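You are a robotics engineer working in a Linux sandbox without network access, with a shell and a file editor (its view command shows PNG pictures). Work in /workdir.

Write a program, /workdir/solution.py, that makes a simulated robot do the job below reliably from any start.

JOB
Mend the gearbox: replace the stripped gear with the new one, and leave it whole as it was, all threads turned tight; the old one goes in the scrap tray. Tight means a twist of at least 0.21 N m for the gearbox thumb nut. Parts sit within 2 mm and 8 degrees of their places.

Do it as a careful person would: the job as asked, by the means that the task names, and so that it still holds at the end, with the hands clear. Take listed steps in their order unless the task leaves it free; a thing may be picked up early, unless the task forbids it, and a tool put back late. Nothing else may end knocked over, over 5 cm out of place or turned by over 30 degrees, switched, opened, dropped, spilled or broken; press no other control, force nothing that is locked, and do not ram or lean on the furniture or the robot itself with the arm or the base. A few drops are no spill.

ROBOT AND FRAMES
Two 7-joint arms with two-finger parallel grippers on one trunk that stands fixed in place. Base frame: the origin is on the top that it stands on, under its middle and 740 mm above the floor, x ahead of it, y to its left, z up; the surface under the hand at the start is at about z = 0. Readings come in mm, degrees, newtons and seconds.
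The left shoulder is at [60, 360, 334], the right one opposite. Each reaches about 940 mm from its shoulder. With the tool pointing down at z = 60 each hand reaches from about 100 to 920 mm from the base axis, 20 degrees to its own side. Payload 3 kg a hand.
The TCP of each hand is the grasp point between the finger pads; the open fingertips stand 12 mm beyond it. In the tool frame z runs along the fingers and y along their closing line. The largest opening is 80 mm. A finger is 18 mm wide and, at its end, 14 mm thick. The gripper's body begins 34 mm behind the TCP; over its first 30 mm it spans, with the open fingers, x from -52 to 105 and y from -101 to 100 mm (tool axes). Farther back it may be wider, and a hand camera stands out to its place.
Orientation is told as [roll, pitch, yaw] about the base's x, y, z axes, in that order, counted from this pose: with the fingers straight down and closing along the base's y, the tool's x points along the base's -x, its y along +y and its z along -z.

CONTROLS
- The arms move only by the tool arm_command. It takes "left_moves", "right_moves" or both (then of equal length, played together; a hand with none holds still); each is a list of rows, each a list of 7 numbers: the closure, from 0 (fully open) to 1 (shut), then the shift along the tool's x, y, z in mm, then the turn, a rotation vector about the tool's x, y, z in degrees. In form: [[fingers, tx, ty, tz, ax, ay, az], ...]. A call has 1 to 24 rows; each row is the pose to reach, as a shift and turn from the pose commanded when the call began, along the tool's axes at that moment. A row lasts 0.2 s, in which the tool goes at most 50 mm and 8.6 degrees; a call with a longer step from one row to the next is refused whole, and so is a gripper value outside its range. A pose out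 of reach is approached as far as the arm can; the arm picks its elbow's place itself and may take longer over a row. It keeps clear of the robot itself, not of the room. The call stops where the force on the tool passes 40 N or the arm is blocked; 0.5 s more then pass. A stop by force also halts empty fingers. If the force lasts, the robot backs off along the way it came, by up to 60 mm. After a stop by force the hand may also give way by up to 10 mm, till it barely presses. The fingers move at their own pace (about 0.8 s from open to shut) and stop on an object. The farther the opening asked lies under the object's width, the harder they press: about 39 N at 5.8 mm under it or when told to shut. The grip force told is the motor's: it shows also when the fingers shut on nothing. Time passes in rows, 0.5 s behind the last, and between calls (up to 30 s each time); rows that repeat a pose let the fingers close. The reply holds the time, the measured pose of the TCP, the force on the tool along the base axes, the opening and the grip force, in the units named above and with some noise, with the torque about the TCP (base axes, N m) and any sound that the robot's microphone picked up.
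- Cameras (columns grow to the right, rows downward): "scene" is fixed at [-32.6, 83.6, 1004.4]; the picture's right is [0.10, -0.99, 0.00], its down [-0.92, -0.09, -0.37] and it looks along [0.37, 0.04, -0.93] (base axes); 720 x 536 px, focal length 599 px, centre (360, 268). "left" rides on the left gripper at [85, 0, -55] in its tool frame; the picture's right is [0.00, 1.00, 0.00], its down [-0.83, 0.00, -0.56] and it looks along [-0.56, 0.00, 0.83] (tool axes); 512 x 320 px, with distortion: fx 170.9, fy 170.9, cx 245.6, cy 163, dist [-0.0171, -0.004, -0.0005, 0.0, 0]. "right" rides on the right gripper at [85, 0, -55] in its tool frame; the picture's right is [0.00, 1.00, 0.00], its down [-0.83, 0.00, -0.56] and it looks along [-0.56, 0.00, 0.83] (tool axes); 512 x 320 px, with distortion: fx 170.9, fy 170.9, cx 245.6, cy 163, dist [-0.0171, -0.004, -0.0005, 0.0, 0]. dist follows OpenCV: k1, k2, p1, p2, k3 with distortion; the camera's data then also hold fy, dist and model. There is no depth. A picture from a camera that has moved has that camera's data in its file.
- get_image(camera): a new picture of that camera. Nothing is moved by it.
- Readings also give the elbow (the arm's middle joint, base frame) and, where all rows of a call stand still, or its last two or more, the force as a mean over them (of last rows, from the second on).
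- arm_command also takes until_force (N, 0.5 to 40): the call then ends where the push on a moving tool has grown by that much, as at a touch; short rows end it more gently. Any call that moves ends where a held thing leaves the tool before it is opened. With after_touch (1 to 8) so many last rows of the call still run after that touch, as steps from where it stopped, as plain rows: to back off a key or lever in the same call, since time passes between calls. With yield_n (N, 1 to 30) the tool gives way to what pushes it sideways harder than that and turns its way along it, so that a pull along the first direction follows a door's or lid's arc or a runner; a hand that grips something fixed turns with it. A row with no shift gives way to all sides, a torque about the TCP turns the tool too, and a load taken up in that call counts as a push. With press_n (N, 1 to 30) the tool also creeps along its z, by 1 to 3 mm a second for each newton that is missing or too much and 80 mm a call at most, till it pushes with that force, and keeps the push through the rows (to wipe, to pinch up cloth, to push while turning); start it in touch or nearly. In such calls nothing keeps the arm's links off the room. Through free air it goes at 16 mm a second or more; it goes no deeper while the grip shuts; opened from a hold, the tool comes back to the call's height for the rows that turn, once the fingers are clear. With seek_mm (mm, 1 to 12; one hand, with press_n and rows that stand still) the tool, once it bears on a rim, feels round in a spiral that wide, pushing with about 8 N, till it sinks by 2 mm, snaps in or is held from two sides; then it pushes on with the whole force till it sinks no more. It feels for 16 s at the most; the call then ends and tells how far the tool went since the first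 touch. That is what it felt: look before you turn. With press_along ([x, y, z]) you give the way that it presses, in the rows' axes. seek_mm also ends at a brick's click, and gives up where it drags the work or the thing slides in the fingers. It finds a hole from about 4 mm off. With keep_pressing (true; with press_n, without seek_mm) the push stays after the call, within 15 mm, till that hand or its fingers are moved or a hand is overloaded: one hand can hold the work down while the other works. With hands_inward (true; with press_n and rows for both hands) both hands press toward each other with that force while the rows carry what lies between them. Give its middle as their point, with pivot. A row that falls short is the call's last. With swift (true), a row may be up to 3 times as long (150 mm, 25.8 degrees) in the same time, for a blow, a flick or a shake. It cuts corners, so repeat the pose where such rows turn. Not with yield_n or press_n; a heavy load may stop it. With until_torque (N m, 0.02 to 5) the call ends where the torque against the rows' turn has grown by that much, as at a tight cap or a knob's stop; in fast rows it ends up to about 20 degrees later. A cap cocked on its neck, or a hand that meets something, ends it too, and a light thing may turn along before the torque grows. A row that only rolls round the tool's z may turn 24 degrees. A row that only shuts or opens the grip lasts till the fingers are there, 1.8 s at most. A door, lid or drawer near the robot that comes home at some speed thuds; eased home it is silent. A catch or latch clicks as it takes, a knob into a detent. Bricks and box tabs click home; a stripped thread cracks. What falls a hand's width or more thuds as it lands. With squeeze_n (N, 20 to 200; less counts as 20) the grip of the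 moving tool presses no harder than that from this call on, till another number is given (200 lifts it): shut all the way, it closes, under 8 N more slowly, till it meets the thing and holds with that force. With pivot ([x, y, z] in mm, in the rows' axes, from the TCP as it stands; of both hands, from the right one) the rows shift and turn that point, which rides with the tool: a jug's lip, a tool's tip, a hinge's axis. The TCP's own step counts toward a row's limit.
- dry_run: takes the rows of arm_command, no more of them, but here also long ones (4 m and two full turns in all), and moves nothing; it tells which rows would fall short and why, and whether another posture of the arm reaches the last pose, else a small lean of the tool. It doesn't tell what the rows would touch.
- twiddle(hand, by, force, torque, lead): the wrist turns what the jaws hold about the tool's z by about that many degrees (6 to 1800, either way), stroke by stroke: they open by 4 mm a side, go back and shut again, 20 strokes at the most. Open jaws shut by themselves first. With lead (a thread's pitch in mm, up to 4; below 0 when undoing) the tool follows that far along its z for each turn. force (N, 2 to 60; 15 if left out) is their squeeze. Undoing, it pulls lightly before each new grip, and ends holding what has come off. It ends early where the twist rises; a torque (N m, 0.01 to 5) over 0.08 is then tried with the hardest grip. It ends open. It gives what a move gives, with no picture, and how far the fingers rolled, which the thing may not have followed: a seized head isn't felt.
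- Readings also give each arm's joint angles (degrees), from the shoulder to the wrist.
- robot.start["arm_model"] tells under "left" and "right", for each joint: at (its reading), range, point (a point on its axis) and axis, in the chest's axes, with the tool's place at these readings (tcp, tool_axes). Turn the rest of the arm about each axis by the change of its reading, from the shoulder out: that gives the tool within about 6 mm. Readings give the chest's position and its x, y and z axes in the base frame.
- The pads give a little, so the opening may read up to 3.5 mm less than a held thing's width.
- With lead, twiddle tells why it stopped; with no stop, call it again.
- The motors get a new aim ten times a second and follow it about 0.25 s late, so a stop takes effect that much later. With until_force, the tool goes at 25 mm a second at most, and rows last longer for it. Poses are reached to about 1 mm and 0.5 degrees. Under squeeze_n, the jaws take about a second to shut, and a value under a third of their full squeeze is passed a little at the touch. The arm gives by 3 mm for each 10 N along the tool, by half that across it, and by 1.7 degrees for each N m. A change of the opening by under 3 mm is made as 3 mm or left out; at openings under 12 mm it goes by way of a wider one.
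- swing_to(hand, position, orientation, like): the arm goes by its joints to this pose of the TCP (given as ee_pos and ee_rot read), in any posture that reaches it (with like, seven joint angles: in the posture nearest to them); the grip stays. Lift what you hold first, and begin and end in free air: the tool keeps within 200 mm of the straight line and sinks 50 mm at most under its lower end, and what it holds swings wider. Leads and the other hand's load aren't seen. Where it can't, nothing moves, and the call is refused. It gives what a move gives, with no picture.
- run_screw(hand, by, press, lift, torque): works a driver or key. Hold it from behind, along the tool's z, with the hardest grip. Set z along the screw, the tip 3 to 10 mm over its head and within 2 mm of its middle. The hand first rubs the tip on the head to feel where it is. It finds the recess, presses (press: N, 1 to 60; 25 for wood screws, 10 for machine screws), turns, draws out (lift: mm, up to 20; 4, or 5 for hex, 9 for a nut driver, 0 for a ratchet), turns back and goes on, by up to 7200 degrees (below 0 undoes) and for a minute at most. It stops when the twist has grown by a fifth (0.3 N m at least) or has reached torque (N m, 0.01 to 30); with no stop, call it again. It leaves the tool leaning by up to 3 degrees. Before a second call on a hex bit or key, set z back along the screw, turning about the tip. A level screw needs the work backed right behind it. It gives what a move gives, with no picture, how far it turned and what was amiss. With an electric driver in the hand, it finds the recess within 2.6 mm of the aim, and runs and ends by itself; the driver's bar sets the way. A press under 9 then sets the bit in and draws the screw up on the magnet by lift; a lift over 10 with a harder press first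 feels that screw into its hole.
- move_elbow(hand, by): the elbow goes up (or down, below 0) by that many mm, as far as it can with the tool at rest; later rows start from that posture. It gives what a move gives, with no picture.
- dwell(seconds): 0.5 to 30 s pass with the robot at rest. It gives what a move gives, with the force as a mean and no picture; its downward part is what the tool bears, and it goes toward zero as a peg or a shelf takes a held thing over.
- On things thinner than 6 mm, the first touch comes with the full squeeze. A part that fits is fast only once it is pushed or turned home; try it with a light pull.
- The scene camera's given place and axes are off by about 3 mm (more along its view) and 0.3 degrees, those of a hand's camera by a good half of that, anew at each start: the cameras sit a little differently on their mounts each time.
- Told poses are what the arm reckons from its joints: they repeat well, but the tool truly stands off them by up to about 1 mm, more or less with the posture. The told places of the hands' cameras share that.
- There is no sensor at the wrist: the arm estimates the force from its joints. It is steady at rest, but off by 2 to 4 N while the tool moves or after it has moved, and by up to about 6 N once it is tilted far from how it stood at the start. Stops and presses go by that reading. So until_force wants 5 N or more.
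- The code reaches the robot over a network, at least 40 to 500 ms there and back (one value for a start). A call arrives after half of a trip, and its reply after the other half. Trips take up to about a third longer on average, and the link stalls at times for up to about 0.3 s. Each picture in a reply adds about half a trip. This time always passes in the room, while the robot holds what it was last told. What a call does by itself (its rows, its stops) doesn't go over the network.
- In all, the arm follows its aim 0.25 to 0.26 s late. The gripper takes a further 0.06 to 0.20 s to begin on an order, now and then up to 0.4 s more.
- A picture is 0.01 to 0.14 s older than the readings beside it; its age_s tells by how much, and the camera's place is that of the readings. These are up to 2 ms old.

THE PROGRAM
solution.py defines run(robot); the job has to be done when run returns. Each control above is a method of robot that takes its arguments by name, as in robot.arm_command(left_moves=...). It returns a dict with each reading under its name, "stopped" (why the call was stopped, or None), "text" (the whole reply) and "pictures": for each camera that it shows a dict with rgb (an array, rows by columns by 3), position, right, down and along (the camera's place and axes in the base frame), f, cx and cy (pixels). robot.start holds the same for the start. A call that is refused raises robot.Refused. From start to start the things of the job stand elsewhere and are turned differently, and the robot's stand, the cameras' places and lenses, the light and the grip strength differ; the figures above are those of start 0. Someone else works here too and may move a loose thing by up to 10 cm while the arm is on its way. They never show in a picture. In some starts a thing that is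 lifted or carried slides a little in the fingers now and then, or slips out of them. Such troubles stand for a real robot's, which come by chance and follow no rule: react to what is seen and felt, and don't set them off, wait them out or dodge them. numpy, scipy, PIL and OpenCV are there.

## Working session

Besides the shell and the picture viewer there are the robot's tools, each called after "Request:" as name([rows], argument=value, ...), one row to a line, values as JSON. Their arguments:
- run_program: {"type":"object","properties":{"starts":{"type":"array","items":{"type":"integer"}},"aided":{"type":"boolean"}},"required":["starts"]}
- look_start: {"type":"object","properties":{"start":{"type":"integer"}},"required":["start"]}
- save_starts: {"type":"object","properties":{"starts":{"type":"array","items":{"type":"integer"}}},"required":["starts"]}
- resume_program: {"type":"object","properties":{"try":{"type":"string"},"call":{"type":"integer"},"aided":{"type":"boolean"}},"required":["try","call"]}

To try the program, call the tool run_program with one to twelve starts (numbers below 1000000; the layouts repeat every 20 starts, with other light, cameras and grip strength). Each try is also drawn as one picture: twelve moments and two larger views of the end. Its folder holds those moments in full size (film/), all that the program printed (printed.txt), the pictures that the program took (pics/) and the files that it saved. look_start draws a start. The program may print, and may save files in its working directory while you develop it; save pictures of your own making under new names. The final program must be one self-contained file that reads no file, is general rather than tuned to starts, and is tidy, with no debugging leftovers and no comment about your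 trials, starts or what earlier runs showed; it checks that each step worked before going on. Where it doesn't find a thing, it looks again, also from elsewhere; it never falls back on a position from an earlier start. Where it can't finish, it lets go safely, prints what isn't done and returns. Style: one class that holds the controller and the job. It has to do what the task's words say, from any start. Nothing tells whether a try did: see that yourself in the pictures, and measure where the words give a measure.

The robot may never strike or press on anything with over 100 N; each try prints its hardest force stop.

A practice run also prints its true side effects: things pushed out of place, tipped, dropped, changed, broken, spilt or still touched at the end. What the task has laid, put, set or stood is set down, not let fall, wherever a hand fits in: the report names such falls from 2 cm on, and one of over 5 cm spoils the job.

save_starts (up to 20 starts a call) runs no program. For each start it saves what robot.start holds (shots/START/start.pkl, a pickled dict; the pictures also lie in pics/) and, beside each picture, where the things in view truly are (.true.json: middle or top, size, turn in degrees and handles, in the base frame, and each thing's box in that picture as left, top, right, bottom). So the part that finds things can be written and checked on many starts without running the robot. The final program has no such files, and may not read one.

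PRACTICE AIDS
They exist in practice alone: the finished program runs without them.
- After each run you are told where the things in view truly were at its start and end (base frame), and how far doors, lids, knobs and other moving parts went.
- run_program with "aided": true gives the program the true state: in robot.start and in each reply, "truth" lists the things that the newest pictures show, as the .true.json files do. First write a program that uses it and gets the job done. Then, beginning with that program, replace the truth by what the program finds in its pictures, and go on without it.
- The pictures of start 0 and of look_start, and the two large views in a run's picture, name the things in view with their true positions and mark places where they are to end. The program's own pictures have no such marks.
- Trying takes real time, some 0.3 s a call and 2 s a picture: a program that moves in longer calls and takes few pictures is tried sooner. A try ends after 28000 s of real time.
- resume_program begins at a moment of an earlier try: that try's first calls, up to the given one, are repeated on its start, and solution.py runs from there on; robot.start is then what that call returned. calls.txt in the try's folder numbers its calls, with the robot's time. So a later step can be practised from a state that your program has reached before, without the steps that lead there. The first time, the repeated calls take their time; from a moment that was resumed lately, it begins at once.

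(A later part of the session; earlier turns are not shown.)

```bash
cd /workdir; ls; ls dev | head -100; wc -l dev/core.py dev/job.py; cat dev/mk.sh
```

```text
dev
pics
runs
shots
solution.py
start0
base.py
core.py
core_v14.py
core_v18.py
core_v21.py
core_v23.py
core_v26.py
core_v30.py
crop.py
dbg.py
ds.py
e1.py
e10.py
e11.py
e2.py
e3.py
e30.py
e31.py
e32.py
e4.py
e5.py
e6.py
e7.py
e8.py
e9.py
ed.py
ev.py
exp_base.py
exp_lean.py
exp_rest.py
full.py
g1.py
g2.py
inj.py
inj2.py
inj3.py
job.py
job_v14.py
job_v18.py
job_v21.py
job_v23.py
job_v26.py
job_v30.py
kin.py
ld.py
lg.py
lint.py
mk.sh
mkinj.sh
mont.py
q.py
t1.py
t10.py
t11.py
t12.py
t2.py
t20.py
t21.py
t22.py
t23.py
t24.py
t25.py
t3.py
t30.py
t4.py
t5.py
t6.py
t7.py
t8.py
t9.py
truth.py
tw.py
vis.py
  540 dev/core.py
  865 dev/job.py
 1405 total
#!/bin/bash
cd /workdir/dev; cat core.py job.py > full.py
if [ "$1" = final ]; then cp full.py ../solution.py; else cat full.py dbg.py > ../solution.py; fi
python -m pyflakes full.py 2>/dev/null; python -c "import full"
```

```bash
cd /workdir; cat dev/job.py | head -520
```

```text
# ---------------------------------------------------------------- the controller and the job

SIDES = {"left": 1, "right": -1}
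OTHER = {"left": "right", "right": "left"}
SHOULDERS = {hand: np.array([60.0, 360.0 * side]) for hand, side in SIDES.items()}
TRAVEL_HEIGHT, SURVEY_HEIGHT = 120.0, 330.0
GATE = np.array([350.0, 0.0, 170.0])  # between the shoulders: here an arm rises or comes down
REST, REST_POSTURE = np.array([540.0, 330.0, 570.0]), [0, -10, 0, 95, 0, 95, 0]
# Where the hands meet to pass a part over, and how they stand there: face to face, with crossed fingers.
MEETING = np.array([400.0, 0.0, 290.0])
FACING = {"left": np.array([[-1.0, 0, 0], [0, 0, -1], [0, -1, 0]]),
          "right": np.array([[0.0, 1, 0], [0, 0, 1], [1, 0, 0]])}
AREA = np.array([310.0, 0.0]), np.array([300.0, 560.0])
SURVEY_POINTS = [(350, -50), (350, 120), (400, -130), (300, 20)]
GRIP_AXES = np.array([[0.0, 1, 0], [1, 0, 0], [0, 0, -1]])  # of a part held upright, in the tool's frame
PITCHES = range(-36, 61, 4)
APPROACH, DRAG = 25.0, 60.0
SHUT, LIGHT_GRIP = 0, NUT.width - 2
TIGHT, TIGHT_ENOUGH = 0.36, 0.27  # N m
ATTEMPTS = 14

# Points on the palm, the camera and the wrist, in the tool's frame.
HAND = np.array([[x, y, np.interp(x, (-52, -44, 72, 105), (-45, -34, -34, -56))]
                 for x in np.linspace(-52, 105, 22) for y in np.linspace(-101, 101, 28)]
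                + [[*xy, z] for xy in ring(56) for z in range(-220, -60, 20)])

# A tool pose, the pose and the width that a part has in the fingers there, by how much more they
# open on the way, and how welcome all that is.
Grip = namedtuple("Grip", "tool grasp width play bonus")


def fingers(opening):
    """Points on the fingers, which spread toward the palm, in the tool's frame."""
    depths = np.arange(12, -27, -6)
    inner, outer = np.interp(depths, (-26, -7), (12, 0)), np.interp(depths, (-26, -7, 12), (35, 16, 14))
    return np.array([[x, side * (opening / 2 + y), z] for side, x in product((1, -1), (-9, -3, 3, 9))
                     for z, *faces in zip(depths, inner, outer) for y in np.linspace(*faces, 3)])


def way_up(tool):
    """The steepest direction in which the fingers can slide off a part."""
    way = UP - tool.R[2, 1] * tool.R[:, 1]
    return way / way[2]


def disorder(angle):
    """How far a part at this tilt is from upright, or else from upside down, where it can be passed over."""
    return min(angle, 225 - angle)


def is_high(pose):
    return pose.p[2] > GATE[2] + 30


class Mishap(Exception):
    """A step has gone wrong, and may be tried again."""


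class GearboxMender:
    """Works with one arm at a time, while the other waits high up."""

    def __init__(self, robot):
        self.robot, self.readings = robot, robot.start
        self.rigs, self.mounts, self.openings = {}, {}, {}
        for self.hand in SIDES:
            picture, tool = robot.start["pictures"][self.hand], self.tool()
            self.rigs[self.hand] = Pose(to_local(tool, np.array(picture["position"])), camera_axes(picture) @ tool.R)
            self.openings[self.hand] = 80.0
        self.places = {}
        self.held = self.grasp = self.width = self.dropped = None
        self.free_mat = self.room = self.open_table = None
        self.views, self.tried_grips, self.searched = [], [], []
        self.in_doubt = False  # whether the part at hand may have tumbled

    # ------------------------------------------------------------ moving

    def reading(self, name):
        return self.readings[f"{self.hand}_{name}"]

    def tool(self):
        R = Rotation.from_euler("xyz", self.reading("ee_rot"), degrees=True).as_matrix()
        return Pose(np.array(self.reading("ee_pos"), float), R @ TOOL_DOWN)

    def call(self, control, **arguments):
        try:
            self.readings = getattr(self.robot, control)(**arguments)
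        except self.robot.Refused as refusal:
            raise Mishap(f"a move was refused: {refusal}") from refusal

    def command(self, rows, **options):
        """Play rows of opening, shift and turn; tells why they were stopped, if they were."""
        moves = [[1 - opening / 80, *map(float, motion)] for opening, *motion in rows]
        self.call("arm_command", **{f"{self.hand}_moves": moves}, **options)
        self.openings[self.hand] = rows[-1][0]
        if self.held:
            part = self.held
            self.places[part] = compose(self.tool(), self.grasp)
            if self.reading("gripper_width") < max(self.width - 5, 2):
                self.held, self.dropped = None, part
                raise Mishap(f"the {part.name} has slipped out of the fingers")
        return self.readings["stopped"]

    def roll(self, angles, **options):
        """Turn about the tool's axis through these angles, clockwise as seen from above."""
        return self.command([(self.openings[self.hand], 0, 0, 0, 0, 0, angle) for angle in angles], **options)

    def set_fingers(self, opening):
        self.command([(opening, 0, 0, 0, 0, 0, 0)])

    def follow(self, waypoints, step=40, **options):
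        """Go in straight lines through the waypoints; tells why the arm was stopped, if it was."""
        start = last = self.tool()
        path = []
        for goal in waypoints:
            distance, angle = gap(last, goal)
            count = int(max(distance / step, angle / 8)) + 1
            path += [between(last, goal, k / count) for k in range(1, count + 1)]
            last = goal
        while path:
            leg, path = path[:22], path[22:]
            steps = [compose(inverse(start), pose) for pose in leg]
            if stopped := self.command([(self.openings[self.hand], *p, *turn_vector(R)) for p, R in steps], **options):
                return stopped
            start = leg[-1]
        return None

    def go(self, waypoints, **options):
        if self.follow(waypoints, **options) or self.miss(waypoints[-1]) > 8:
            raise Mishap("the hand did not get where it was sent")

    def feel(self, shift, step=1.5, force=7):
        """Go slowly by a shift in the base frame; tells whether something was met on the way."""
        tool = self.tool()
        return bool(self.follow([Pose(tool.p + shift, tool.R)], step, until_force=force))

    def miss(self, goal):
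        return max(gap(self.tool(), goal))

    def settle(self, goal):
        """Go to a pose nearby and correct what the arm has missed it by."""
        self.follow([goal], 10)
        for _ in range(3):
            tool = self.tool()
            if apart(tool, goal) < 0.5 and self.miss(goal) < 1.2:
                return
            if np.linalg.norm(self.reading("contact_force")) > 14:
                raise Mishap("the hand has met something")
            self.follow([between(tool, goal, 0.6)])
        if self.miss(goal) > 2.5:
            raise Mishap("the hand cannot be set in place")

    def reach_margin(self, xy, hand=None):
        """How far points lie inside the ring that an arm works well in."""
        radius = np.linalg.norm(xy[..., :2] - SHOULDERS[hand or self.hand], axis=-1)
        return np.minimum(radius - 325, 790 - radius)

    def easy_yaw(self, xy):
        """The tool's yaw at a point with the wrist in the middle of its range."""
        return bearing(xy[:2] - SHOULDERS[self.hand]) - 12 * SIDES[self.hand]

    def at_ease(self, point):
        return pointing_down(point[:2], point[2], self.easy_yaw(point))

    def wrist_turn(self, pose):
        """How far a pose is turned from the easy yaw; the wrist goes farther one way than the other."""
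        middle = -33 * SIDES[self.hand]
        return middle + wrap(heading(pose.R @ TOOL_DOWN) - self.easy_yaw(pose.p) - middle)

    def strain(self, pose):
        """How awkward a pose is for the wrist: it turns within limits, and leans best away from the shoulder."""
        turned = -SIDES[self.hand] * self.wrist_turn(pose)
        outward, sideways, _ = np.degrees(-pose.R[:, 2]) @ turn(bearing(pose.p[:2] - SHOULDERS[self.hand]) * UP)
        return (np.interp(turned, (-147, -115, -97, -67, 0, 67, 97, 185, 213), (600, 130, 35, 4, 0, 4, 35, 75, 600))
                + 8 * max(-outward - 6, 0) + 0.04 * sideways ** 2 + 5 * max(-self.reach_margin(backed(pose, 220).p), 0))

    def raise_elbow(self):
        """Bring the elbow back to the top if it has swung out, where it could meet a wall."""
        tool, shoulder = self.tool(), SHOULDERS[self.hand]
        sideways = direction(bearing(tool.p[:2] - shoulder) + 90) @ (self.reading("elbow")[:2] - shoulder)
        if abs(sideways) > 90 and tilt(tool) > 170:
            self.call("move_elbow", hand=self.hand, by=200)

    def travel(self, goal):
        """Go up, across above all things and wide of the shoulder, and then gently down to a pose."""
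        start = self.tool()
        up, down = (raised(pose, max(TRAVEL_HEIGHT - pose.p[2], 0)) for pose in (start, goal))
        # A repeated pose keeps the arm from cutting the corner there.
        waypoints = [up, up] if up.p[2] > start.p[2] + 3 else []
        wrist_turns = self.wrist_turn(start), self.wrist_turn(goal)
        changes_level = is_high(start) != is_high(goal)
        if changes_level or apart(start, goal) > 60 or np.ptp(wrist_turns) > 120:
            middle = GATE if changes_level else (up.p + down.p) / 2
            xy = away_from(SHOULDERS[self.hand], middle[:2], 330)
            waypoints.append(pointing_down(xy, middle[2], self.easy_yaw(xy) + np.mean(wrist_turns)))
        self.go([*waypoints, down])
        self.raise_elbow()
        if goal.p[2] < down.p[2] - 3:
            self.go([goal], step=5, until_force=14)

    def rest(self):
        """Take the arm out of the other's way, with its elbow tucked in."""
        if not is_high(self.tool()):
            self.travel(self.at_ease(GATE))
        place = REST * [1, SIDES[self.hand], 1]
        self.call("swing_to", hand=self.hand, position=place.tolist(), orientation=[0, 0, 0], like=REST_POSTURE)
        if np.linalg.norm(self.tool().p - place) > 20:
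            raise Mishap("the arm did not get out of the way")

    def use(self, hand):
        if hand != self.hand:
            self.rest()
            self.hand, self.views = hand, []

    def best_hand(self, *poses):
        """The hand that reaches all these poses best; the one at work if it reaches them at all."""
        margins = {hand: min(self.reach_margin(pose.p, hand) for pose in poses) for hand in SIDES}
        hand = self.hand if margins[self.hand] >= 0 else max(margins, key=margins.get)
        return hand, margins[hand]

    def room_for(self, tool):
        """How far the hand stays from tall things at a pose."""
        return self.on_map(self.room, to_base(tool, HAND)).min()

    def roomiest(self, grips, part):
        """Of these grips on a part, the one that leaves most room for fingers, palm and wrist."""
        bodies, best, best_merit = self.bodies(part), None, -np.inf
        eases = [grip.bonus - self.strain(grip.tool) for grip in grips]
        for k in np.argsort(eases)[::-1]:
            if eases[k] <= best_merit:
                break
            grip = grips[k]
            hand_gap = clearance(bodies, to_base(grip.tool, HAND)).min()
            finger_gap = clearance(bodies, to_base(grip.tool, fingers(grip.width + grip.play))).min()
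            merit = (eases[k] - 60 * sum(max(gap(grip.tool, tried)) < 15 for tried in self.tried_grips)
                     + np.interp(finger_gap, (-30, 0, 2, 6), (-6000, -300, -48, 0))
                     + np.interp(hand_gap, (-70, 4, 8, 12), (-9000, -300, -50, 0))
                     + np.interp(self.room_for(grip.tool), (-200, 0, 25), (-4000, -100, 0)))
            if merit > best_merit:
                best, best_merit = grip, merit
        if best is None:
            raise Mishap(f"the {part.name} offers no grip")
        return best

    # ------------------------------------------------------------ looking

    def look(self):
        picture = self.robot.get_image(camera=self.hand)["pictures"][self.hand]
        return make_view(picture, self.tool().p, self.rigs[self.hand], self.mounts.get(self.hand, np.zeros(6)),
                         self.reading("gripper_width") + 5)

    def bodies(self, but=None):
        return [(pose, thing.solids) for thing, pose in self.places.items() if thing is not but]

    def on_map(self, layer, points):
        cells = np.moveaxis(points[..., :2] - AREA[0] + AREA[1], -1, 0) / CELL
        return ndimage.map_coordinates(layer, cells, order=1, cval=-50)

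    def on_stud(self, thing):
        return apart(self.places[thing], self.places[GEARBOX]) < 3 and tilt(self.places[thing]) < 6

    def height(self, part):
        return self.places[part].p[2] - self.places[GEARBOX].p[2]

    def seat(self, part, height=None):
        return compose(self.places[GEARBOX], upright([0, 0], part.seat if height is None else height))

    def note_gearbox(self, pose):
        """Take a new pose of the gearbox, which carries along what is on its stud."""
        motion = compose(pose, inverse(self.places[GEARBOX]))
        for thing in [thing for thing in self.places if thing is not self.held and self.on_stud(thing)]:
            self.places[thing] = compose(motion, self.places[thing])
        self.places[GEARBOX] = pose

    def survey(self, wanted=None):
        """Find the gearbox, the trays and the free mat from high above, and the part that is wanted."""
        for xy in SURVEY_POINTS:
            self.travel(pointing_down(np.array(xy) * [1, -SIDES[self.hand]], SURVEY_HEIGHT, lean=(0, 20)))
            view = self.look()
            found = {thing: likely_places(view, thing, *AREA) for thing in (GEARBOX, SCRAP_TRAY, SPARES_TRAY)}
            found = {thing: places[0][1] for thing, places in found.items() if places and places[0][0] > 0.55}
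            if GEARBOX not in found or SCRAP_TRAY not in found:
                continue
            gearbox = fit([view], GEARBOX, found.pop(GEARBOX), (4, 4, 0, 0, 0, 4), self.bodies(GEARBOX)).pose
            self.places.setdefault(GEARBOX, gearbox)
            self.note_gearbox(gearbox)
            self.places.update(found)
            self.map_table(view)
            if wanted is None:
                return
            if place := next((lead for lead in self.leads(view, wanted) if not self.was_searched(lead)), None):
                self.places[wanted] = place
                return
        self.searched = []
        raise Mishap(f"the {wanted.name if wanted else 'gearbox or the scrap tray'} is not to be seen")

    def map_table(self, view):
        """Note how far each point is from anything on the mat, from what is foreign to the job and from tall things."""
        points = at_height(level_grid(*AREA), 0)
        bare = ndimage.median_filter(plan_view(view, "mat", points), 3) > 0.5
        foreign = ~bare & ~hidden(self.bodies(), points, camera(view)[0], 14)
        self.free_mat = distance_from(~bare)
        if self.open_table is None:
            self.open_table = distance_from(foreign)
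        # Tall things are those that are wider than any part and reach to the border of the map.
        patches, _ = ndimage.label(distance_from(np.pad(foreign, 14, constant_values=True)) < -30)
        self.room = np.min([distance_from(patches == patches[0, 0])[14:-14, 14:-14] - 30]
                           + [np.linalg.norm(points[..., :2] - xy, axis=-1) - 130 for xy in SHOULDERS.values()], axis=0)

    def was_searched(self, place):
        return any(apart(place, other) < 40 for other in self.searched)

    def leads(self, view, part):
        """The places where a picture from high above suggests a part, the likeliest first."""
        if place := self.search(view, part, *AREA, least_quality=0.2):
            yield place
        grid = level_grid(*AREA)
        shown = colour_space(view, part, at_height(grid, 10)[:, :, None], self.places[GEARBOX])[..., 0]
        shown = ndimage.gaussian_filter(shown, part.solids[-1].half_x / 4 / CELL)
        shown *= np.minimum(self.open_table, self.room) > 3
        for xy in grid[shown > 0.2][np.argsort(-shown[shown > 0.2])]:
            yield upright(xy, 0)
        if part in self.places:
            yield self.seat(part)

    def search(self, view, part, middle, half_size, least_quality=0.6):
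        """Where a picture shows a part lying upright on the table; None if nowhere."""
        gearbox, fits = (self.places[GEARBOX], GEARBOX.solids), []

        def allowed(points):
            free = self.on_map(np.minimum(self.open_table, self.room) if self.in_doubt else self.room, points) > 10
            return free & ~hidden([gearbox], points, camera(view)[0])

        for score, guess in likely_places(view, part, middle, half_size, 2, allowed):
            found = fit([view], part, guess, (3, 3, 2, 2, 2, 4 if part is BAR else 0), self.bodies(part))
            if found.quality >= least_quality:
                fits.append((score + found.quality, found.pose))
        return max(fits, key=lambda entry: entry[0])[1] if fits else None

    def search_askew(self, views, part):
        """Where pictures from several sides show a part, whichever way up it lies; None if nowhere."""
        bodies, middle = self.bodies(part), self.places[part].p[:2]
        cells = np.stack([at_height(level_grid(middle, (130, 130)), z) for z in np.arange(-5, 115, CELL)], 2)
        taken = (clearance(bodies, cells) < -1) | (cells[..., 2] < -1) | (self.on_map(self.room, cells) < -20)
        spaces = [np.where(taken, -2, colour_space(view, part, cells, self.places[GEARBOX])) for view in views]
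        rate, dense = coverage(views, part, cells, spaces), ndimage.gaussian_filter(np.mean(spaces, 0), 1.5)
        model, slack = two_faced(part), np.array([4, 4, 4, 15, 15, 10 if part is BAR else 0])
        guesses = [(pose, slack / 4) for pose in lying_flat(views[0], part, middle, (130, 130))]
        for guess in climb(rate, cells[dense >= dense.max() - 0.5]):
            rough = fit(views, model, backed(guess, rim_centre(part)[2]), slack, bodies).pose
            guesses += [(rough, slack / 2), (turned_over(part, rough), slack / 2)][:1 if part is BAR else 2]
        best, best_merit = None, 0.52
        for guess in guesses:
            pose, quality, _ = fit(views, model, *guess, bodies)
            points = to_base(pose, skin(part))
            support = min(points[:, 2].min(), clearance(bodies, points).min())
            covered = rate(to_base(pose, rim_centre(part))[None], pose.R[None])[0]
            merit = quality + 0.5 * covered - 0.06 * np.clip(abs(support) - 1.5, 0, 8)
            if merit > best_merit:
                best, best_merit = pose, merit
        return turned_over(part, best) if best and part is BAR and tilt(best) > 90 else best

    def search_stud(self, view, part):
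        """Where a picture shows a part on the stud; None if it is not there."""
        slack = (0.3, 0.3, 3, 1, 1, 2 if part is BAR else 0)
        found = best_fit(fit([view], part, self.seat(part, height), slack, self.bodies(part))
                         for height in np.arange(part.seat, STUD_TOP + 2, 6))
        if found.quality < 0.6:
            return None
        local = compose(inverse(self.places[GEARBOX]), found.pose)
        return spun(self.seat(part, max(local.p[2], part.seat)), heading(local.R))

    def search_tray(self, view):
        """Where a picture shows the scrap tray round its last place; None if nowhere."""
        found = likely_places(view, SCRAP_TRAY, self.places[SCRAP_TRAY].p[:2], (130, 130))
        return found[0][1] if found and found[0][0] >= 0.6 else None

    def viewpoint(self, place, swing=0):
        """A pose from which the camera sees a place, drawn back from tall things and into reach as far as need be."""
        yaw, inward = self.easy_yaw(place.p) + swing, direction(bearing(GATE - place.p))
        poses = [pointing_down(place.p[:2] + 25 * direction(yaw + more) + back * inward, TRAVEL_HEIGHT, yaw + more)
                 for back in range(0, 150, 15) for more in (0, 25, -25)]
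        return max(poses, key=lambda pose: min(self.room_for(pose), -10) + min(self.reach_margin(pose.p), -5))

    def measure_gearbox(self, view):
        """Measure the gearbox anew from close by, unless a fallen part may be covering it."""
        found = fit([view], GEARBOX, self.places[GEARBOX], (3, 3, 0, 0, 0, 3), self.bodies(GEARBOX))
        if found.quality >= (0.6 if self.in_doubt else 0.5):
            self.note_gearbox(found.pose)
        elif not self.in_doubt:
            self.survey()
            raise Mishap("the gearbox is not where it was")

    def measure_loose(self, view, part):
        """Measure a loose part anew, from close by and from where it was found."""
        slack = np.array([3, 3, 5, 4, 4, 3 if part is BAR else 0])
        place = fit([*self.views, view], part, self.places[part], slack, self.bodies(part)).pose
        if fit([view], part, place, slack / 4, self.bodies(part)).quality < 0.5:
            raise Mishap(f"the {part.name} is no longer where it was")
        self.places[part] = place if tilt(place) > 3 else upright(place.p[:2], max(place.p[2], 0), heading(place.R))

    def calibrate(self):
        """Learn how the hand's camera sits on its mount, from three views of the gearbox."""
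        gearbox, views = self.places[GEARBOX], []
        for swing in (75, 0, -75):
            yaw = self.easy_yaw(gearbox.p) + swing
            self.travel(pointing_down(gearbox.p[:2] + 35 * direction(yaw), TRAVEL_HEIGHT, yaw))
            views.append(self.look())
        for _ in range(2):
            gearbox, quality, mount = fit(views, GEARBOX, gearbox, (5, 5, 0, 0, 0, 4), self.bodies(GEARBOX),
                                          (2, 2, 2, 0.3, 0.3, 0.3))
        if quality < 0.6:
            self.survey()
            raise Mishap("the gearbox is not where it was")
        self.mounts[self.hand] = mount
        self.note_gearbox(gearbox)

    def examine(self, part):
        """Look for a part round its last place, from three sides if need be; None if it is not there."""
        self.views = []
        for swing in (0, 70, -70):
            self.travel(self.viewpoint(self.places[part], swing))
            view = self.look()
            self.views.append(view)
            if apart(self.places[part], self.places[GEARBOX]) < 100:
                self.measure_gearbox(view)
                if place := self.search_stud(view, part):
                    return place
            if not self.in_doubt and (place := self.search(view, part, self.places[part].p[:2], (150, 150))):
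                return place
        return self.search_askew(self.views, part)

    def locate(self, part, onward):
        """Find a part from above, with the hand that is to take it on to the pose onward."""
        for _ in range(6):
            if self.was_searched(self.places[part]):
                self.survey(part)
            hand, margin = self.best_hand(self.places[part], onward)
            self.use(hand if margin >= 0 else self.best_hand(self.places[part])[0])
            if self.hand not in self.mounts and self.reach_margin(self.places[GEARBOX].p) >= 0:
                self.calibrate()
            last = self.places[part]
            self.searched.append(last)
            if place := self.examine(part):
                change = heading(place.R.T @ last.R)
                self.places[part] = spun(place, change - wrap(change, part.period))
                if apart(place, last) < 40:
                    self.in_doubt, self.searched = tilt(place) > 5, []
                    return
                self.searched = [other for other in self.searched if apart(place, other) >= 40]
        raise Mishap(f"the {part.name} was not found")

    def holds_square(self):
        return self.width < self.held.width + 3 and gap(self.grasp, Pose(UP, GRIP_AXES))[1] < 3.5

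    def measure_grasp(self, view):
        """See how the held part lies in the fingers, where it may have slid down or tipped."""
        part, tool = self.held, view["tool"]
        found = best_fit(fit([view], part, compose(tool, raised(self.grasp, slide)), (0.2, 0.1, 2, 3, 0.1, 0.1))
                         for slide in (0, 3, 6, 9))
        seen = compose(inverse(tool), found.pose)
        if found.quality < 0.45 or tilt(seen) < 176.5:
            raise Mishap(f"the {part.name} does not lie well in the fingers")
        if abs(slide := seen.p[2] - self.grasp.p[2]) > 1.2:
            self.grasp = raised(self.grasp, slide)
        self.places[part] = compose(self.tool(), self.grasp)

    def measure_nut(self):
        view = self.look()
        self.measure_gearbox(view)
        if not (place := self.search_stud(view, NUT)):
            raise Mishap("the thumb nut is not on the stud")
        self.places[NUT] = place

    def meshing_turn(self, view):
        """The turn at which the middle gear's teeth fall between those of both its neighbours."""
        total = 0j
        for neighbour in (PINION, PLATFORM):
            phase = tooth_phase([view], neighbour, self.places[GEARBOX], self.bodies())
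            total += np.exp(1j * np.radians(180 - phase * neighbour.teeth))
        return np.degrees(np.angle(total)) / 24

    # ------------------------------------------------------------ taking and putting

    def plain_grips(self, part, place, play, grasp=None):
        """The grips along a part's axis, one for each turn that leaves it looking the same.

        The bar is best kept the way round that it was."""
        grasp = grasp or Pose(part.depth * UP, GRIP_AXES)
        return [Grip(compose(spun(place, yaw), inverse(grasp)), grasp, part.width, play,
                     150 * (part is BAR and yaw == 0)) for yaw in np.arange(0, 360, part.period)]

    def spans(self, part, place):
        """Where fingers can close on a part: the line, the middle, how far behind that the tool stays, and a bonus.

        Fingers that close along neither a diameter nor the axis turn the part in a way that is not known."""
        level, middle = at_height(direction(np.arange(0, 180, 15)), 0), skin(part)[:, 2].max() / 2 * UP
        if part is BAR:
            diameters, level = [place.R[:, 0]], []
        elif 8 < tilt(place) < 172:
            diameters = [np.cross(UP, place.R[:, 2]) / np.sin(np.radians(tilt(place)))]
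        else:
            diameters, level = level, []
        kinds = [(diameters, rim_centre(part), (4, 9), 0), ([place.R[:, 2]], middle, (4, 9, 16), 0),
                 (level, middle, (4, 9), -250)]
        for along in (0, 18, -18, 34, -34) if part is BAR else (0,):
            for axes, centre, backs, bonus in kinds:
                for axis, back in product(axes, backs):
                    yield axis, to_base(place, centre + [0, along, 0]), back, bonus - 2 * back - 0.7 * abs(along)

    def other_grips(self, part, place):
        """The grips across a loose part's rim or faces, which are the better the more they lean toward its top."""
        foot, grips = lowest(part, place), []
        for (axis, centre, back, bonus), way in product(self.spans(part, place), (1, -1)):
            roll, width = way * np.degrees(np.arcsin(np.clip(axis[2], -1, 1))), np.ptp(skin(part) @ place.R.T @ axis)
            for pitch in PITCHES if abs(roll) < 50 else ():
                tool = pointing_down(centre[:2], centre[2], bearing(way * axis) - 90, (np.clip(roll, -30, 30), pitch))
                tool = backed(tool, back)
                tool = raised(tool, max(foot + 1.5 - to_base(tool, fingers(width))[:, 2].min(), 0))
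```

```bash
cd /workdir; sed -n 520,870p dev/job.py
```

```text
                tool = raised(tool, max(foot + 1.5 - to_base(tool, fingers(width))[:, 2].min(), 0))
                if to_base(tool, HAND)[:, 2].min() > min(foot, TRAY_FLOOR) + 2:
                    grasp = compose(inverse(tool), place)
                    worth = bonus - 80 - 2.5 * disorder(180 - tilt(grasp))
                    grips += [Grip(tool, grasp, width, 14, worth), Grip(tool, grasp, width, 6, worth - 25)]
        return grips

    def ways_to_grip(self, part):
        place = self.places[part]
        if self.on_stud(part):
            return self.plain_grips(part, place, part.play)
        plain = self.plain_grips(part, place, 14) if tilt(place) < 35 else []
        return plain + [grip._replace(play=6, bonus=grip.bonus - 25) for grip in plain] + self.other_grips(part, place)

    def nearest(self, grips, pose):
        return min(grips, key=lambda grip: sum(gap(grip.tool, pose)))

    def is_cornered(self, part, grip):
        """Whether a part on the table is to be dragged: at every third try, beginning with that if room is short."""
        tries = sum(apart(tool, self.places[part]) < 45 for tool in self.tried_grips)
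        return lowest(part, self.places[part]) < 10 and tries % 3 == (0 if self.room_for(grip.tool) < -15 else 2)

    def drag(self, part):
        """Press the shut fingertips on a part and draw it toward the open."""
        points = to_base(self.places[part], skin(part))
        shifts = DRAG * at_height(direction(np.arange(0, 360, 15)), 0)
        paths = points + np.multiply.outer([0.3, 0.6, 1], shifts)[:, :, None]
        blocked = (clearance(self.bodies(part), paths + 2 * UP).min(2) < 0).sum(0)
        space = np.minimum(self.on_map(self.room, paths[-1]), 4 * self.on_map(self.free_mat, paths[-1]) + 100).min(1)
        shift = shifts[(space - 300 * blocked).argmax()]
        pushes = [Grip(backed(pointing_down(points.mean(0)[:2], points[:, 2].max(), yaw, (0, pitch)), 12),
                       None, 0, 0, -abs(pitch)) for yaw in range(0, 360, 15) for pitch in PITCHES]
        tool = self.roomiest(pushes, part).tool
        self.tried_grips.append(tool)
        self.set_fingers(SHUT)
        self.travel(raised(tool, 12))
        if self.feel(-(8 + points[:, 2].max()) * UP):
            touch = self.tool()
            self.follow([touch] * 5 + [Pose(touch.p + shift, tool.R)], 4, press_n=10, press_along=(-tool.R[2]).tolist())
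            self.follow([raised(self.tool(), 20)], 10)
            self.places[part] = Pose(self.places[part].p + shift, self.places[part].R)

    def reach_for(self, part):
        """Set the open fingers round a part, after a last look at it from close by; tells the grip."""
        grip = self.roomiest(self.ways_to_grip(part), part)
        if self.is_cornered(part, grip):
            self.drag(part)
            raise Mishap(f"the {part.name} could not be gripped where it lay")
        self.tried_grips.append(grip.tool)
        self.set_fingers(grip.width + grip.play)
        self.travel(Pose(grip.tool.p + APPROACH * way_up(grip.tool), grip.tool.R))
        last = self.places[part]
        if self.on_stud(part):
            self.measure_gearbox(self.look())
        elif tilt(last) < 35:
            self.measure_loose(self.look(), part)
        goal = compose(self.places[part], compose(inverse(last), grip.tool))
        goal = raised(goal, max(1 - to_base(goal, fingers(grip.width))[:, 2].min(), 0))
        self.settle(Pose(goal.p + APPROACH * way_up(goal), goal.R))
        self.feel(-APPROACH * way_up(goal), step=1.2, force=8)
        if self.tool().p[2] > goal.p[2] + 3.5:
            raise Mishap(f"the fingers met something beside the {part.name}")
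        return grip

    def pick(self, part):
        grip = self.reach_for(part)
        if part is NUT and self.on_stud(part):
            self.run_nut(-1)
        self.set_fingers(SHUT)
        self.width = self.reading("gripper_width")
        if not (4 if self.in_doubt else grip.width - 5) < self.width < grip.width + (6 if self.in_doubt else 1.5):
            raise Mishap(f"the fingers did not close well on the {part.name}")
        along, _, depth = to_local(self.tool(), self.places[part].p)
        self.held, self.grasp = part, Pose(np.array([along, grip.grasp.p[1], depth]), grip.grasp.R)
        self.dropped, self.tried_grips = None, []
        self.lift()

    def lift(self):
        """Draw the held part straight up, off the gearbox or off the table."""
        part = self.held
        foot = lowest(part, self.places[part])
        if self.feel((STUD_TOP + 6 - foot if foot > BODY.top - 5 else 15) * UP, step=3, force=12):
            self.release()
            raise Mishap(f"the {part.name} is stuck")

    def release(self):
        part, self.held = self.held, None
        self.set_fingers(self.width + 1 + part.play)

    def ways_to_set_down(self, spots, floor):
        """The held part's grips at these spots (pairs of a bonus and a point), the better the more upright it is."""
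        part, tools = self.held, []
        for lean in [(0, pitch) for pitch in PITCHES] + [(24, 0), (-24, 0)]:
            tool = pointing_down([0, 0], 0, 0, lean)
            tool = raised(tool, floor - lowest(part, compose(tool, self.grasp)))
            if lean == (0, 0) or to_base(tool, HAND)[:, 2].min() > floor + 1.5:
                tools.append((disorder(tilt(compose(tool, self.grasp))), lean, tool))
        unleant = next(askew for askew, lean, _ in tools if lean == (0, 0))
        grips = []
        for (askew, _, tool), (bonus, xy), yaw in product(tools, spots, range(0, 360, 15)):
            if askew <= unleant:
                goal = compose(upright(xy, 0, yaw), tool)
                change = heading(self.places[GEARBOX].R.T @ goal.R @ self.grasp.R)
                keeps_ends = 75 * direction(change)[0] * (part is BAR)
                grips.append(Grip(goal, self.grasp, self.width, part.play, bonus + keeps_ends - 3 * askew))
        return grips

    def set_down(self, spots, floor):
        part = self.held
        goal = self.roomiest(self.ways_to_set_down(spots, floor), part).tool
        self.travel(raised(goal, TRAVEL_HEIGHT - goal.p[2]))
        if not self.feel((goal.p[2] + 14 - TRAVEL_HEIGHT) * UP, step=5, force=10):
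            self.feel(-20 * UP, step=1)
        if self.tool().p[2] > goal.p[2] + 13:
            self.tried_grips.append(goal)
            self.survey()
            raise Mishap(f"something is in the way where the {part.name} was to lie")
        self.release()

    def park(self, onward=GEARBOX):
        """Set the held part down on free mat, in reach of the hand that is to take it onward."""
        grid, gearbox = level_grid(*AREA)[::8, ::8].reshape(-1, 2), self.places[GEARBOX]
        from_gearbox = outside(BODY, to_local(gearbox, at_height(grid, 0))[:, :2])
        margins = [self.on_map(self.free_mat, grid) - (60 if self.held is BAR else 40),
                   self.on_map(self.room, grid) - 105, from_gearbox - 90]
        margins += [self.reach_margin(grid, hand) - 20 for hand in (self.hand, self.best_hand(self.places[onward])[0])]
        margins += [np.linalg.norm(grid - place.p[:2], axis=1) - 100
                    for thing, place in self.places.items() if thing is not self.held]
        merit = np.min(margins, axis=0).clip(None, 8) - 0.06 * from_gearbox
        self.set_down([(5 * merit[k], grid[k]) for k in np.argsort(-merit)[:10]], 0)

    def pass_over(self):
        """Give a part that is held upside down to the other hand, which so gets it the right way up."""
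        part, keeper, leaver = self.held, self.hand, OTHER[self.hand]
        self.travel(self.at_ease(MEETING))
        self.go([Pose(MEETING, FACING[keeper])])
        goal = backed(Pose(self.places[part].p, FACING[leaver]), part.depth)
        self.hand, self.held, self.views = leaver, None, []
        try:
            self.set_fingers(part.width + 14)
            self.go([backed(goal, 160), backed(goal, 40)])
            self.follow([goal], 3, until_force=10)
            self.set_fingers(SHUT)
            if abs(self.reading("gripper_width") - part.width) < 3.5:
                keeper, leaver = leaver, keeper
                self.grasp, self.width = Pose(part.depth * UP, GRIP_AXES), self.reading("gripper_width")
        finally:
            self.hand = leaver
            self.set_fingers(80)
            self.follow([backed(self.tool(), 120)], 15)
            self.rest()
            self.hand, self.held = keeper, part
            self.go([self.at_ease(MEETING)])

    def scrap(self):
        for _ in range(4):
            last = self.places[SCRAP_TRAY]
            self.travel(self.viewpoint(last))
            if not (tray := self.search_tray(self.look())):
                self.survey()
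                continue
            self.places[SCRAP_TRAY] = tray
            if apart(tray, last) < 25:
                return self.set_down([(0, tray.p[:2])], TRAY_FLOOR)
        raise Mishap("the scrap tray was not found")

    def fit_on(self):
        """Slide the held part down the stud to its seat; the nut is then run down its thread."""
        part = self.held
        if not self.holds_square():
            return self.park()
        seated = self.roomiest(self.plain_grips(part, self.seat(part), part.play, self.grasp), part).tool
        self.travel(raised(seated, STUD_TOP + 13 - part.seat))
        view = self.look()
        self.measure_gearbox(view)
        self.measure_grasp(view)
        above = spun(self.seat(part, STUD_TOP + 5), self.meshing_turn(view) if part is NEW_GEAR else 0)
        self.settle(self.nearest(self.plain_grips(part, above, part.play, self.grasp), self.tool()).tool)

        # A part that catches stays 5 mm high on the stud's top, or 10 mm on the pins or the other gears.
        end, slack = (THREAD_START, 2.5) if part is NUT else (part.seat, 6)
        for attempt in range(1, 6):
            self.feel((end - 4 - self.height(part)) * UP)
            if self.height(part) < end + slack:
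                break
            if self.height(part) < PINION.top + 4:
                self.roll(attempt * np.array([1.5, 3, 1.5, 0, -1.5, -3, -1.5, 0]), press_n=5)
            else:
                self.roll([0, 0], press_n=7, seek_mm=2 + attempt)
        else:
            self.lift()
            raise Mishap(f"the {part.name} does not go down the stud")
        if part is NUT:
            self.roll(np.linspace(0, 90 + self.wrist_turn(self.tool()), 10), press_n=4)
        self.release()
        if part is NUT:
            self.measure_nut()
            if self.height(NUT) > THREAD_START + 2.5:
                raise Mishap("the thumb nut has not reached its thread")
            self.run_nut(1)

    # ------------------------------------------------------------ the nut

    def turn_back(self, wrist_turn, foot):
        """Open the fingers, turn the wrist back and set them level with the nut."""
        opening = NUT.width + NUT.play
        tool = self.tool()
        back, sink = self.wrist_turn(tool) - wrist_turn, tool.p[2] - self.seat(NUT, foot).p[2] - NUT.depth
        rows = [(opening, 0, 0, 0, 0, 0, angle) for angle in np.linspace(0, back, int(abs(back) / 23) + 2)]
        if self.command(rows + [(opening, 0, 0, sink, 0, 0, back)]):
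            raise Mishap("the fingers met something beside the thumb nut")

    def run_nut(self, way):
        """Turn the nut by half turns until it is seen off its thread (way -1) or nearly down (way 1)."""
        end, grip, spare_strokes, near = (NUT.seat, LIGHT_GRIP, -1, 2) if way > 0 else (THREAD_START, SHUT, 2, 0.8)
        for _ in range(3):
            start = min(self.height(NUT), THREAD_START)
            for stroke in range(int(abs(end - start) / (LEAD / 2)) + spare_strokes):
                foot = min(start - way * stroke * LEAD / 2, THREAD_START)
                self.turn_back(way * 90, foot)
                catching = dict(press_n=4) if way > 0 and foot > THREAD_START - LEAD else {}
                if self.command([(grip, 0, 0, 0, 0, 0, angle) for angle in np.linspace(0, way * 180, 9)], **catching):
                    raise Mishap("the thumb nut does not turn")
            self.turn_back(0, end)
            self.measure_nut()
            if way * (self.height(NUT) - end) < near:
                return
        raise Mishap("the thumb nut has not got to the end of its thread")

    def twist(self, angle):
        """Turn on by a little and read the torque against that."""
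        self.roll([angle])
        return self.reading("ft_torque")[2]

    def tighten(self):
        """Turn the nut on in small steps; tells whether it was felt to be tight and then seen on its seat."""
        if not self.bring(NUT, GEARBOX, self.is_seated, self.fit_on):
            return False
        self.reach_for(NUT)
        for _ in range(5):
            self.turn_back(90, NUT.seat)
            idle = np.mean([self.twist(3) for _ in range(6)])
            self.set_fingers(SHUT)
            twists, strained = [0] * 4, 0
            while self.wrist_turn(self.tool()) > -90 and np.mean(twists[-4:]) < TIGHT and strained < 16:
                twists.append(self.twist(3 if max(twists[-2:]) > 0.2 else 10) - idle)
                strained += np.mean(twists[-4:]) > TIGHT_ENOUGH
            self.set_fingers(NUT.width + NUT.play)
            if np.mean(twists[-4:]) >= TIGHT or strained >= 8:
                self.locate(NUT, self.places[GEARBOX])
                return self.is_seated(NUT, 1.3)
        return False

    # ------------------------------------------------------------ the job

    def is_aside(self, part):
        place = self.places[part]
        return tilt(place) < 10 and clearance(self.bodies(part), to_base(place, skin(part))).min() > 4

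    def is_scrapped(self, part):
        tray = self.search_tray(self.views[0]) or self.places[SCRAP_TRAY]
        points = to_local(tray, to_base(self.places[part], skin(part)))
        return part is not self.dropped and np.abs(points[:, :2]).max() < 67 and points[:, 2].min() < TRAY_FLOOR + 6

    def is_seated(self, part, within=2.2):
        return self.on_stud(part) and self.height(part) < part.seat + within

    def bring(self, part, onward, arrived, deliver):
        """Tells whether a part is seen to have arrived; if it has not, takes it there or to the other hand."""
        self.locate(part, self.places[onward])
        if arrived(part):
            return True
        self.pick(part)
        if part is not OLD_GEAR and tilt(self.grasp) < 15:
            self.pass_over()
            self.park(onward)
        elif self.best_hand(self.places[onward])[0] == self.hand:
            deliver()
        else:
            self.park(onward)
        return False

    def find_things(self):
        self.hand = "left"
        self.use("right")
        self.survey(NEW_GEAR)
        self.places.update({part: self.seat(part) for part in (NUT, BAR, OLD_GEAR)})
        return True

    def free_hand(self):
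        """Get out of whatever a step that went wrong has left the hand in."""
        if not self.held and self.openings[self.hand] < NUT.width:
            self.set_fingers(max(self.reading("gripper_width"), NUT.width) + NUT.play)
        if self.in_doubt and self.tool().p[2] < TRAVEL_HEIGHT - 10:
            self.follow([raised(self.tool(), 12)], 4)
        if self.held:
            self.park()

    def attempt(self, step):
        """Repeat a step until it tells that it is done."""
        self.in_doubt, self.tried_grips, self.searched = False, [], []
        for _ in range(ATTEMPTS):
            try:
                self.free_hand()
                if step():
                    return True
            except Mishap as mishap:
                print(f"Trying again: {mishap}.")
                self.in_doubt = True
        return False

    def stand_clear(self):
        self.rest()
        return True

    def let_go(self):
        """Lower a part that could not be put anywhere until it touches, and leave it there."""
        try:
            self.feel(-self.tool().p[2] * UP, step=5, force=10)
            self.release()
            self.rest()
        except Mishap as mishap:
            print(f"Giving up: {mishap}.")

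    def mend(self):
        steps = {
            "find the gearbox, the new gear and the scrap tray": self.find_things,
            "take off the thumb nut": partial(self.bring, NUT, GEARBOX, self.is_aside, self.park),
            "take off the bridge bar": partial(self.bring, BAR, GEARBOX, self.is_aside, self.park),
            "scrap the stripped gear": partial(self.bring, OLD_GEAR, SCRAP_TRAY, self.is_scrapped, self.scrap),
            "fit the new gear": partial(self.bring, NEW_GEAR, GEARBOX, self.is_seated, self.fit_on),
            "put the bridge bar back": partial(self.bring, BAR, GEARBOX, self.is_seated, self.fit_on),
            "put the thumb nut back and turn it tight": self.tighten,
        }
        to_do = list(steps)
        while to_do and self.attempt(steps[to_do[0]]):
            to_do.pop(0)
        if not self.attempt(self.stand_clear):
            to_do.append("take the hand clear")
        if self.held:
            self.let_go()
        print(f"Not done: {'; '.join(to_do)}." if to_do else "The gearbox is mended.")


def run(robot):
    GearboxMender(robot).mend()
```

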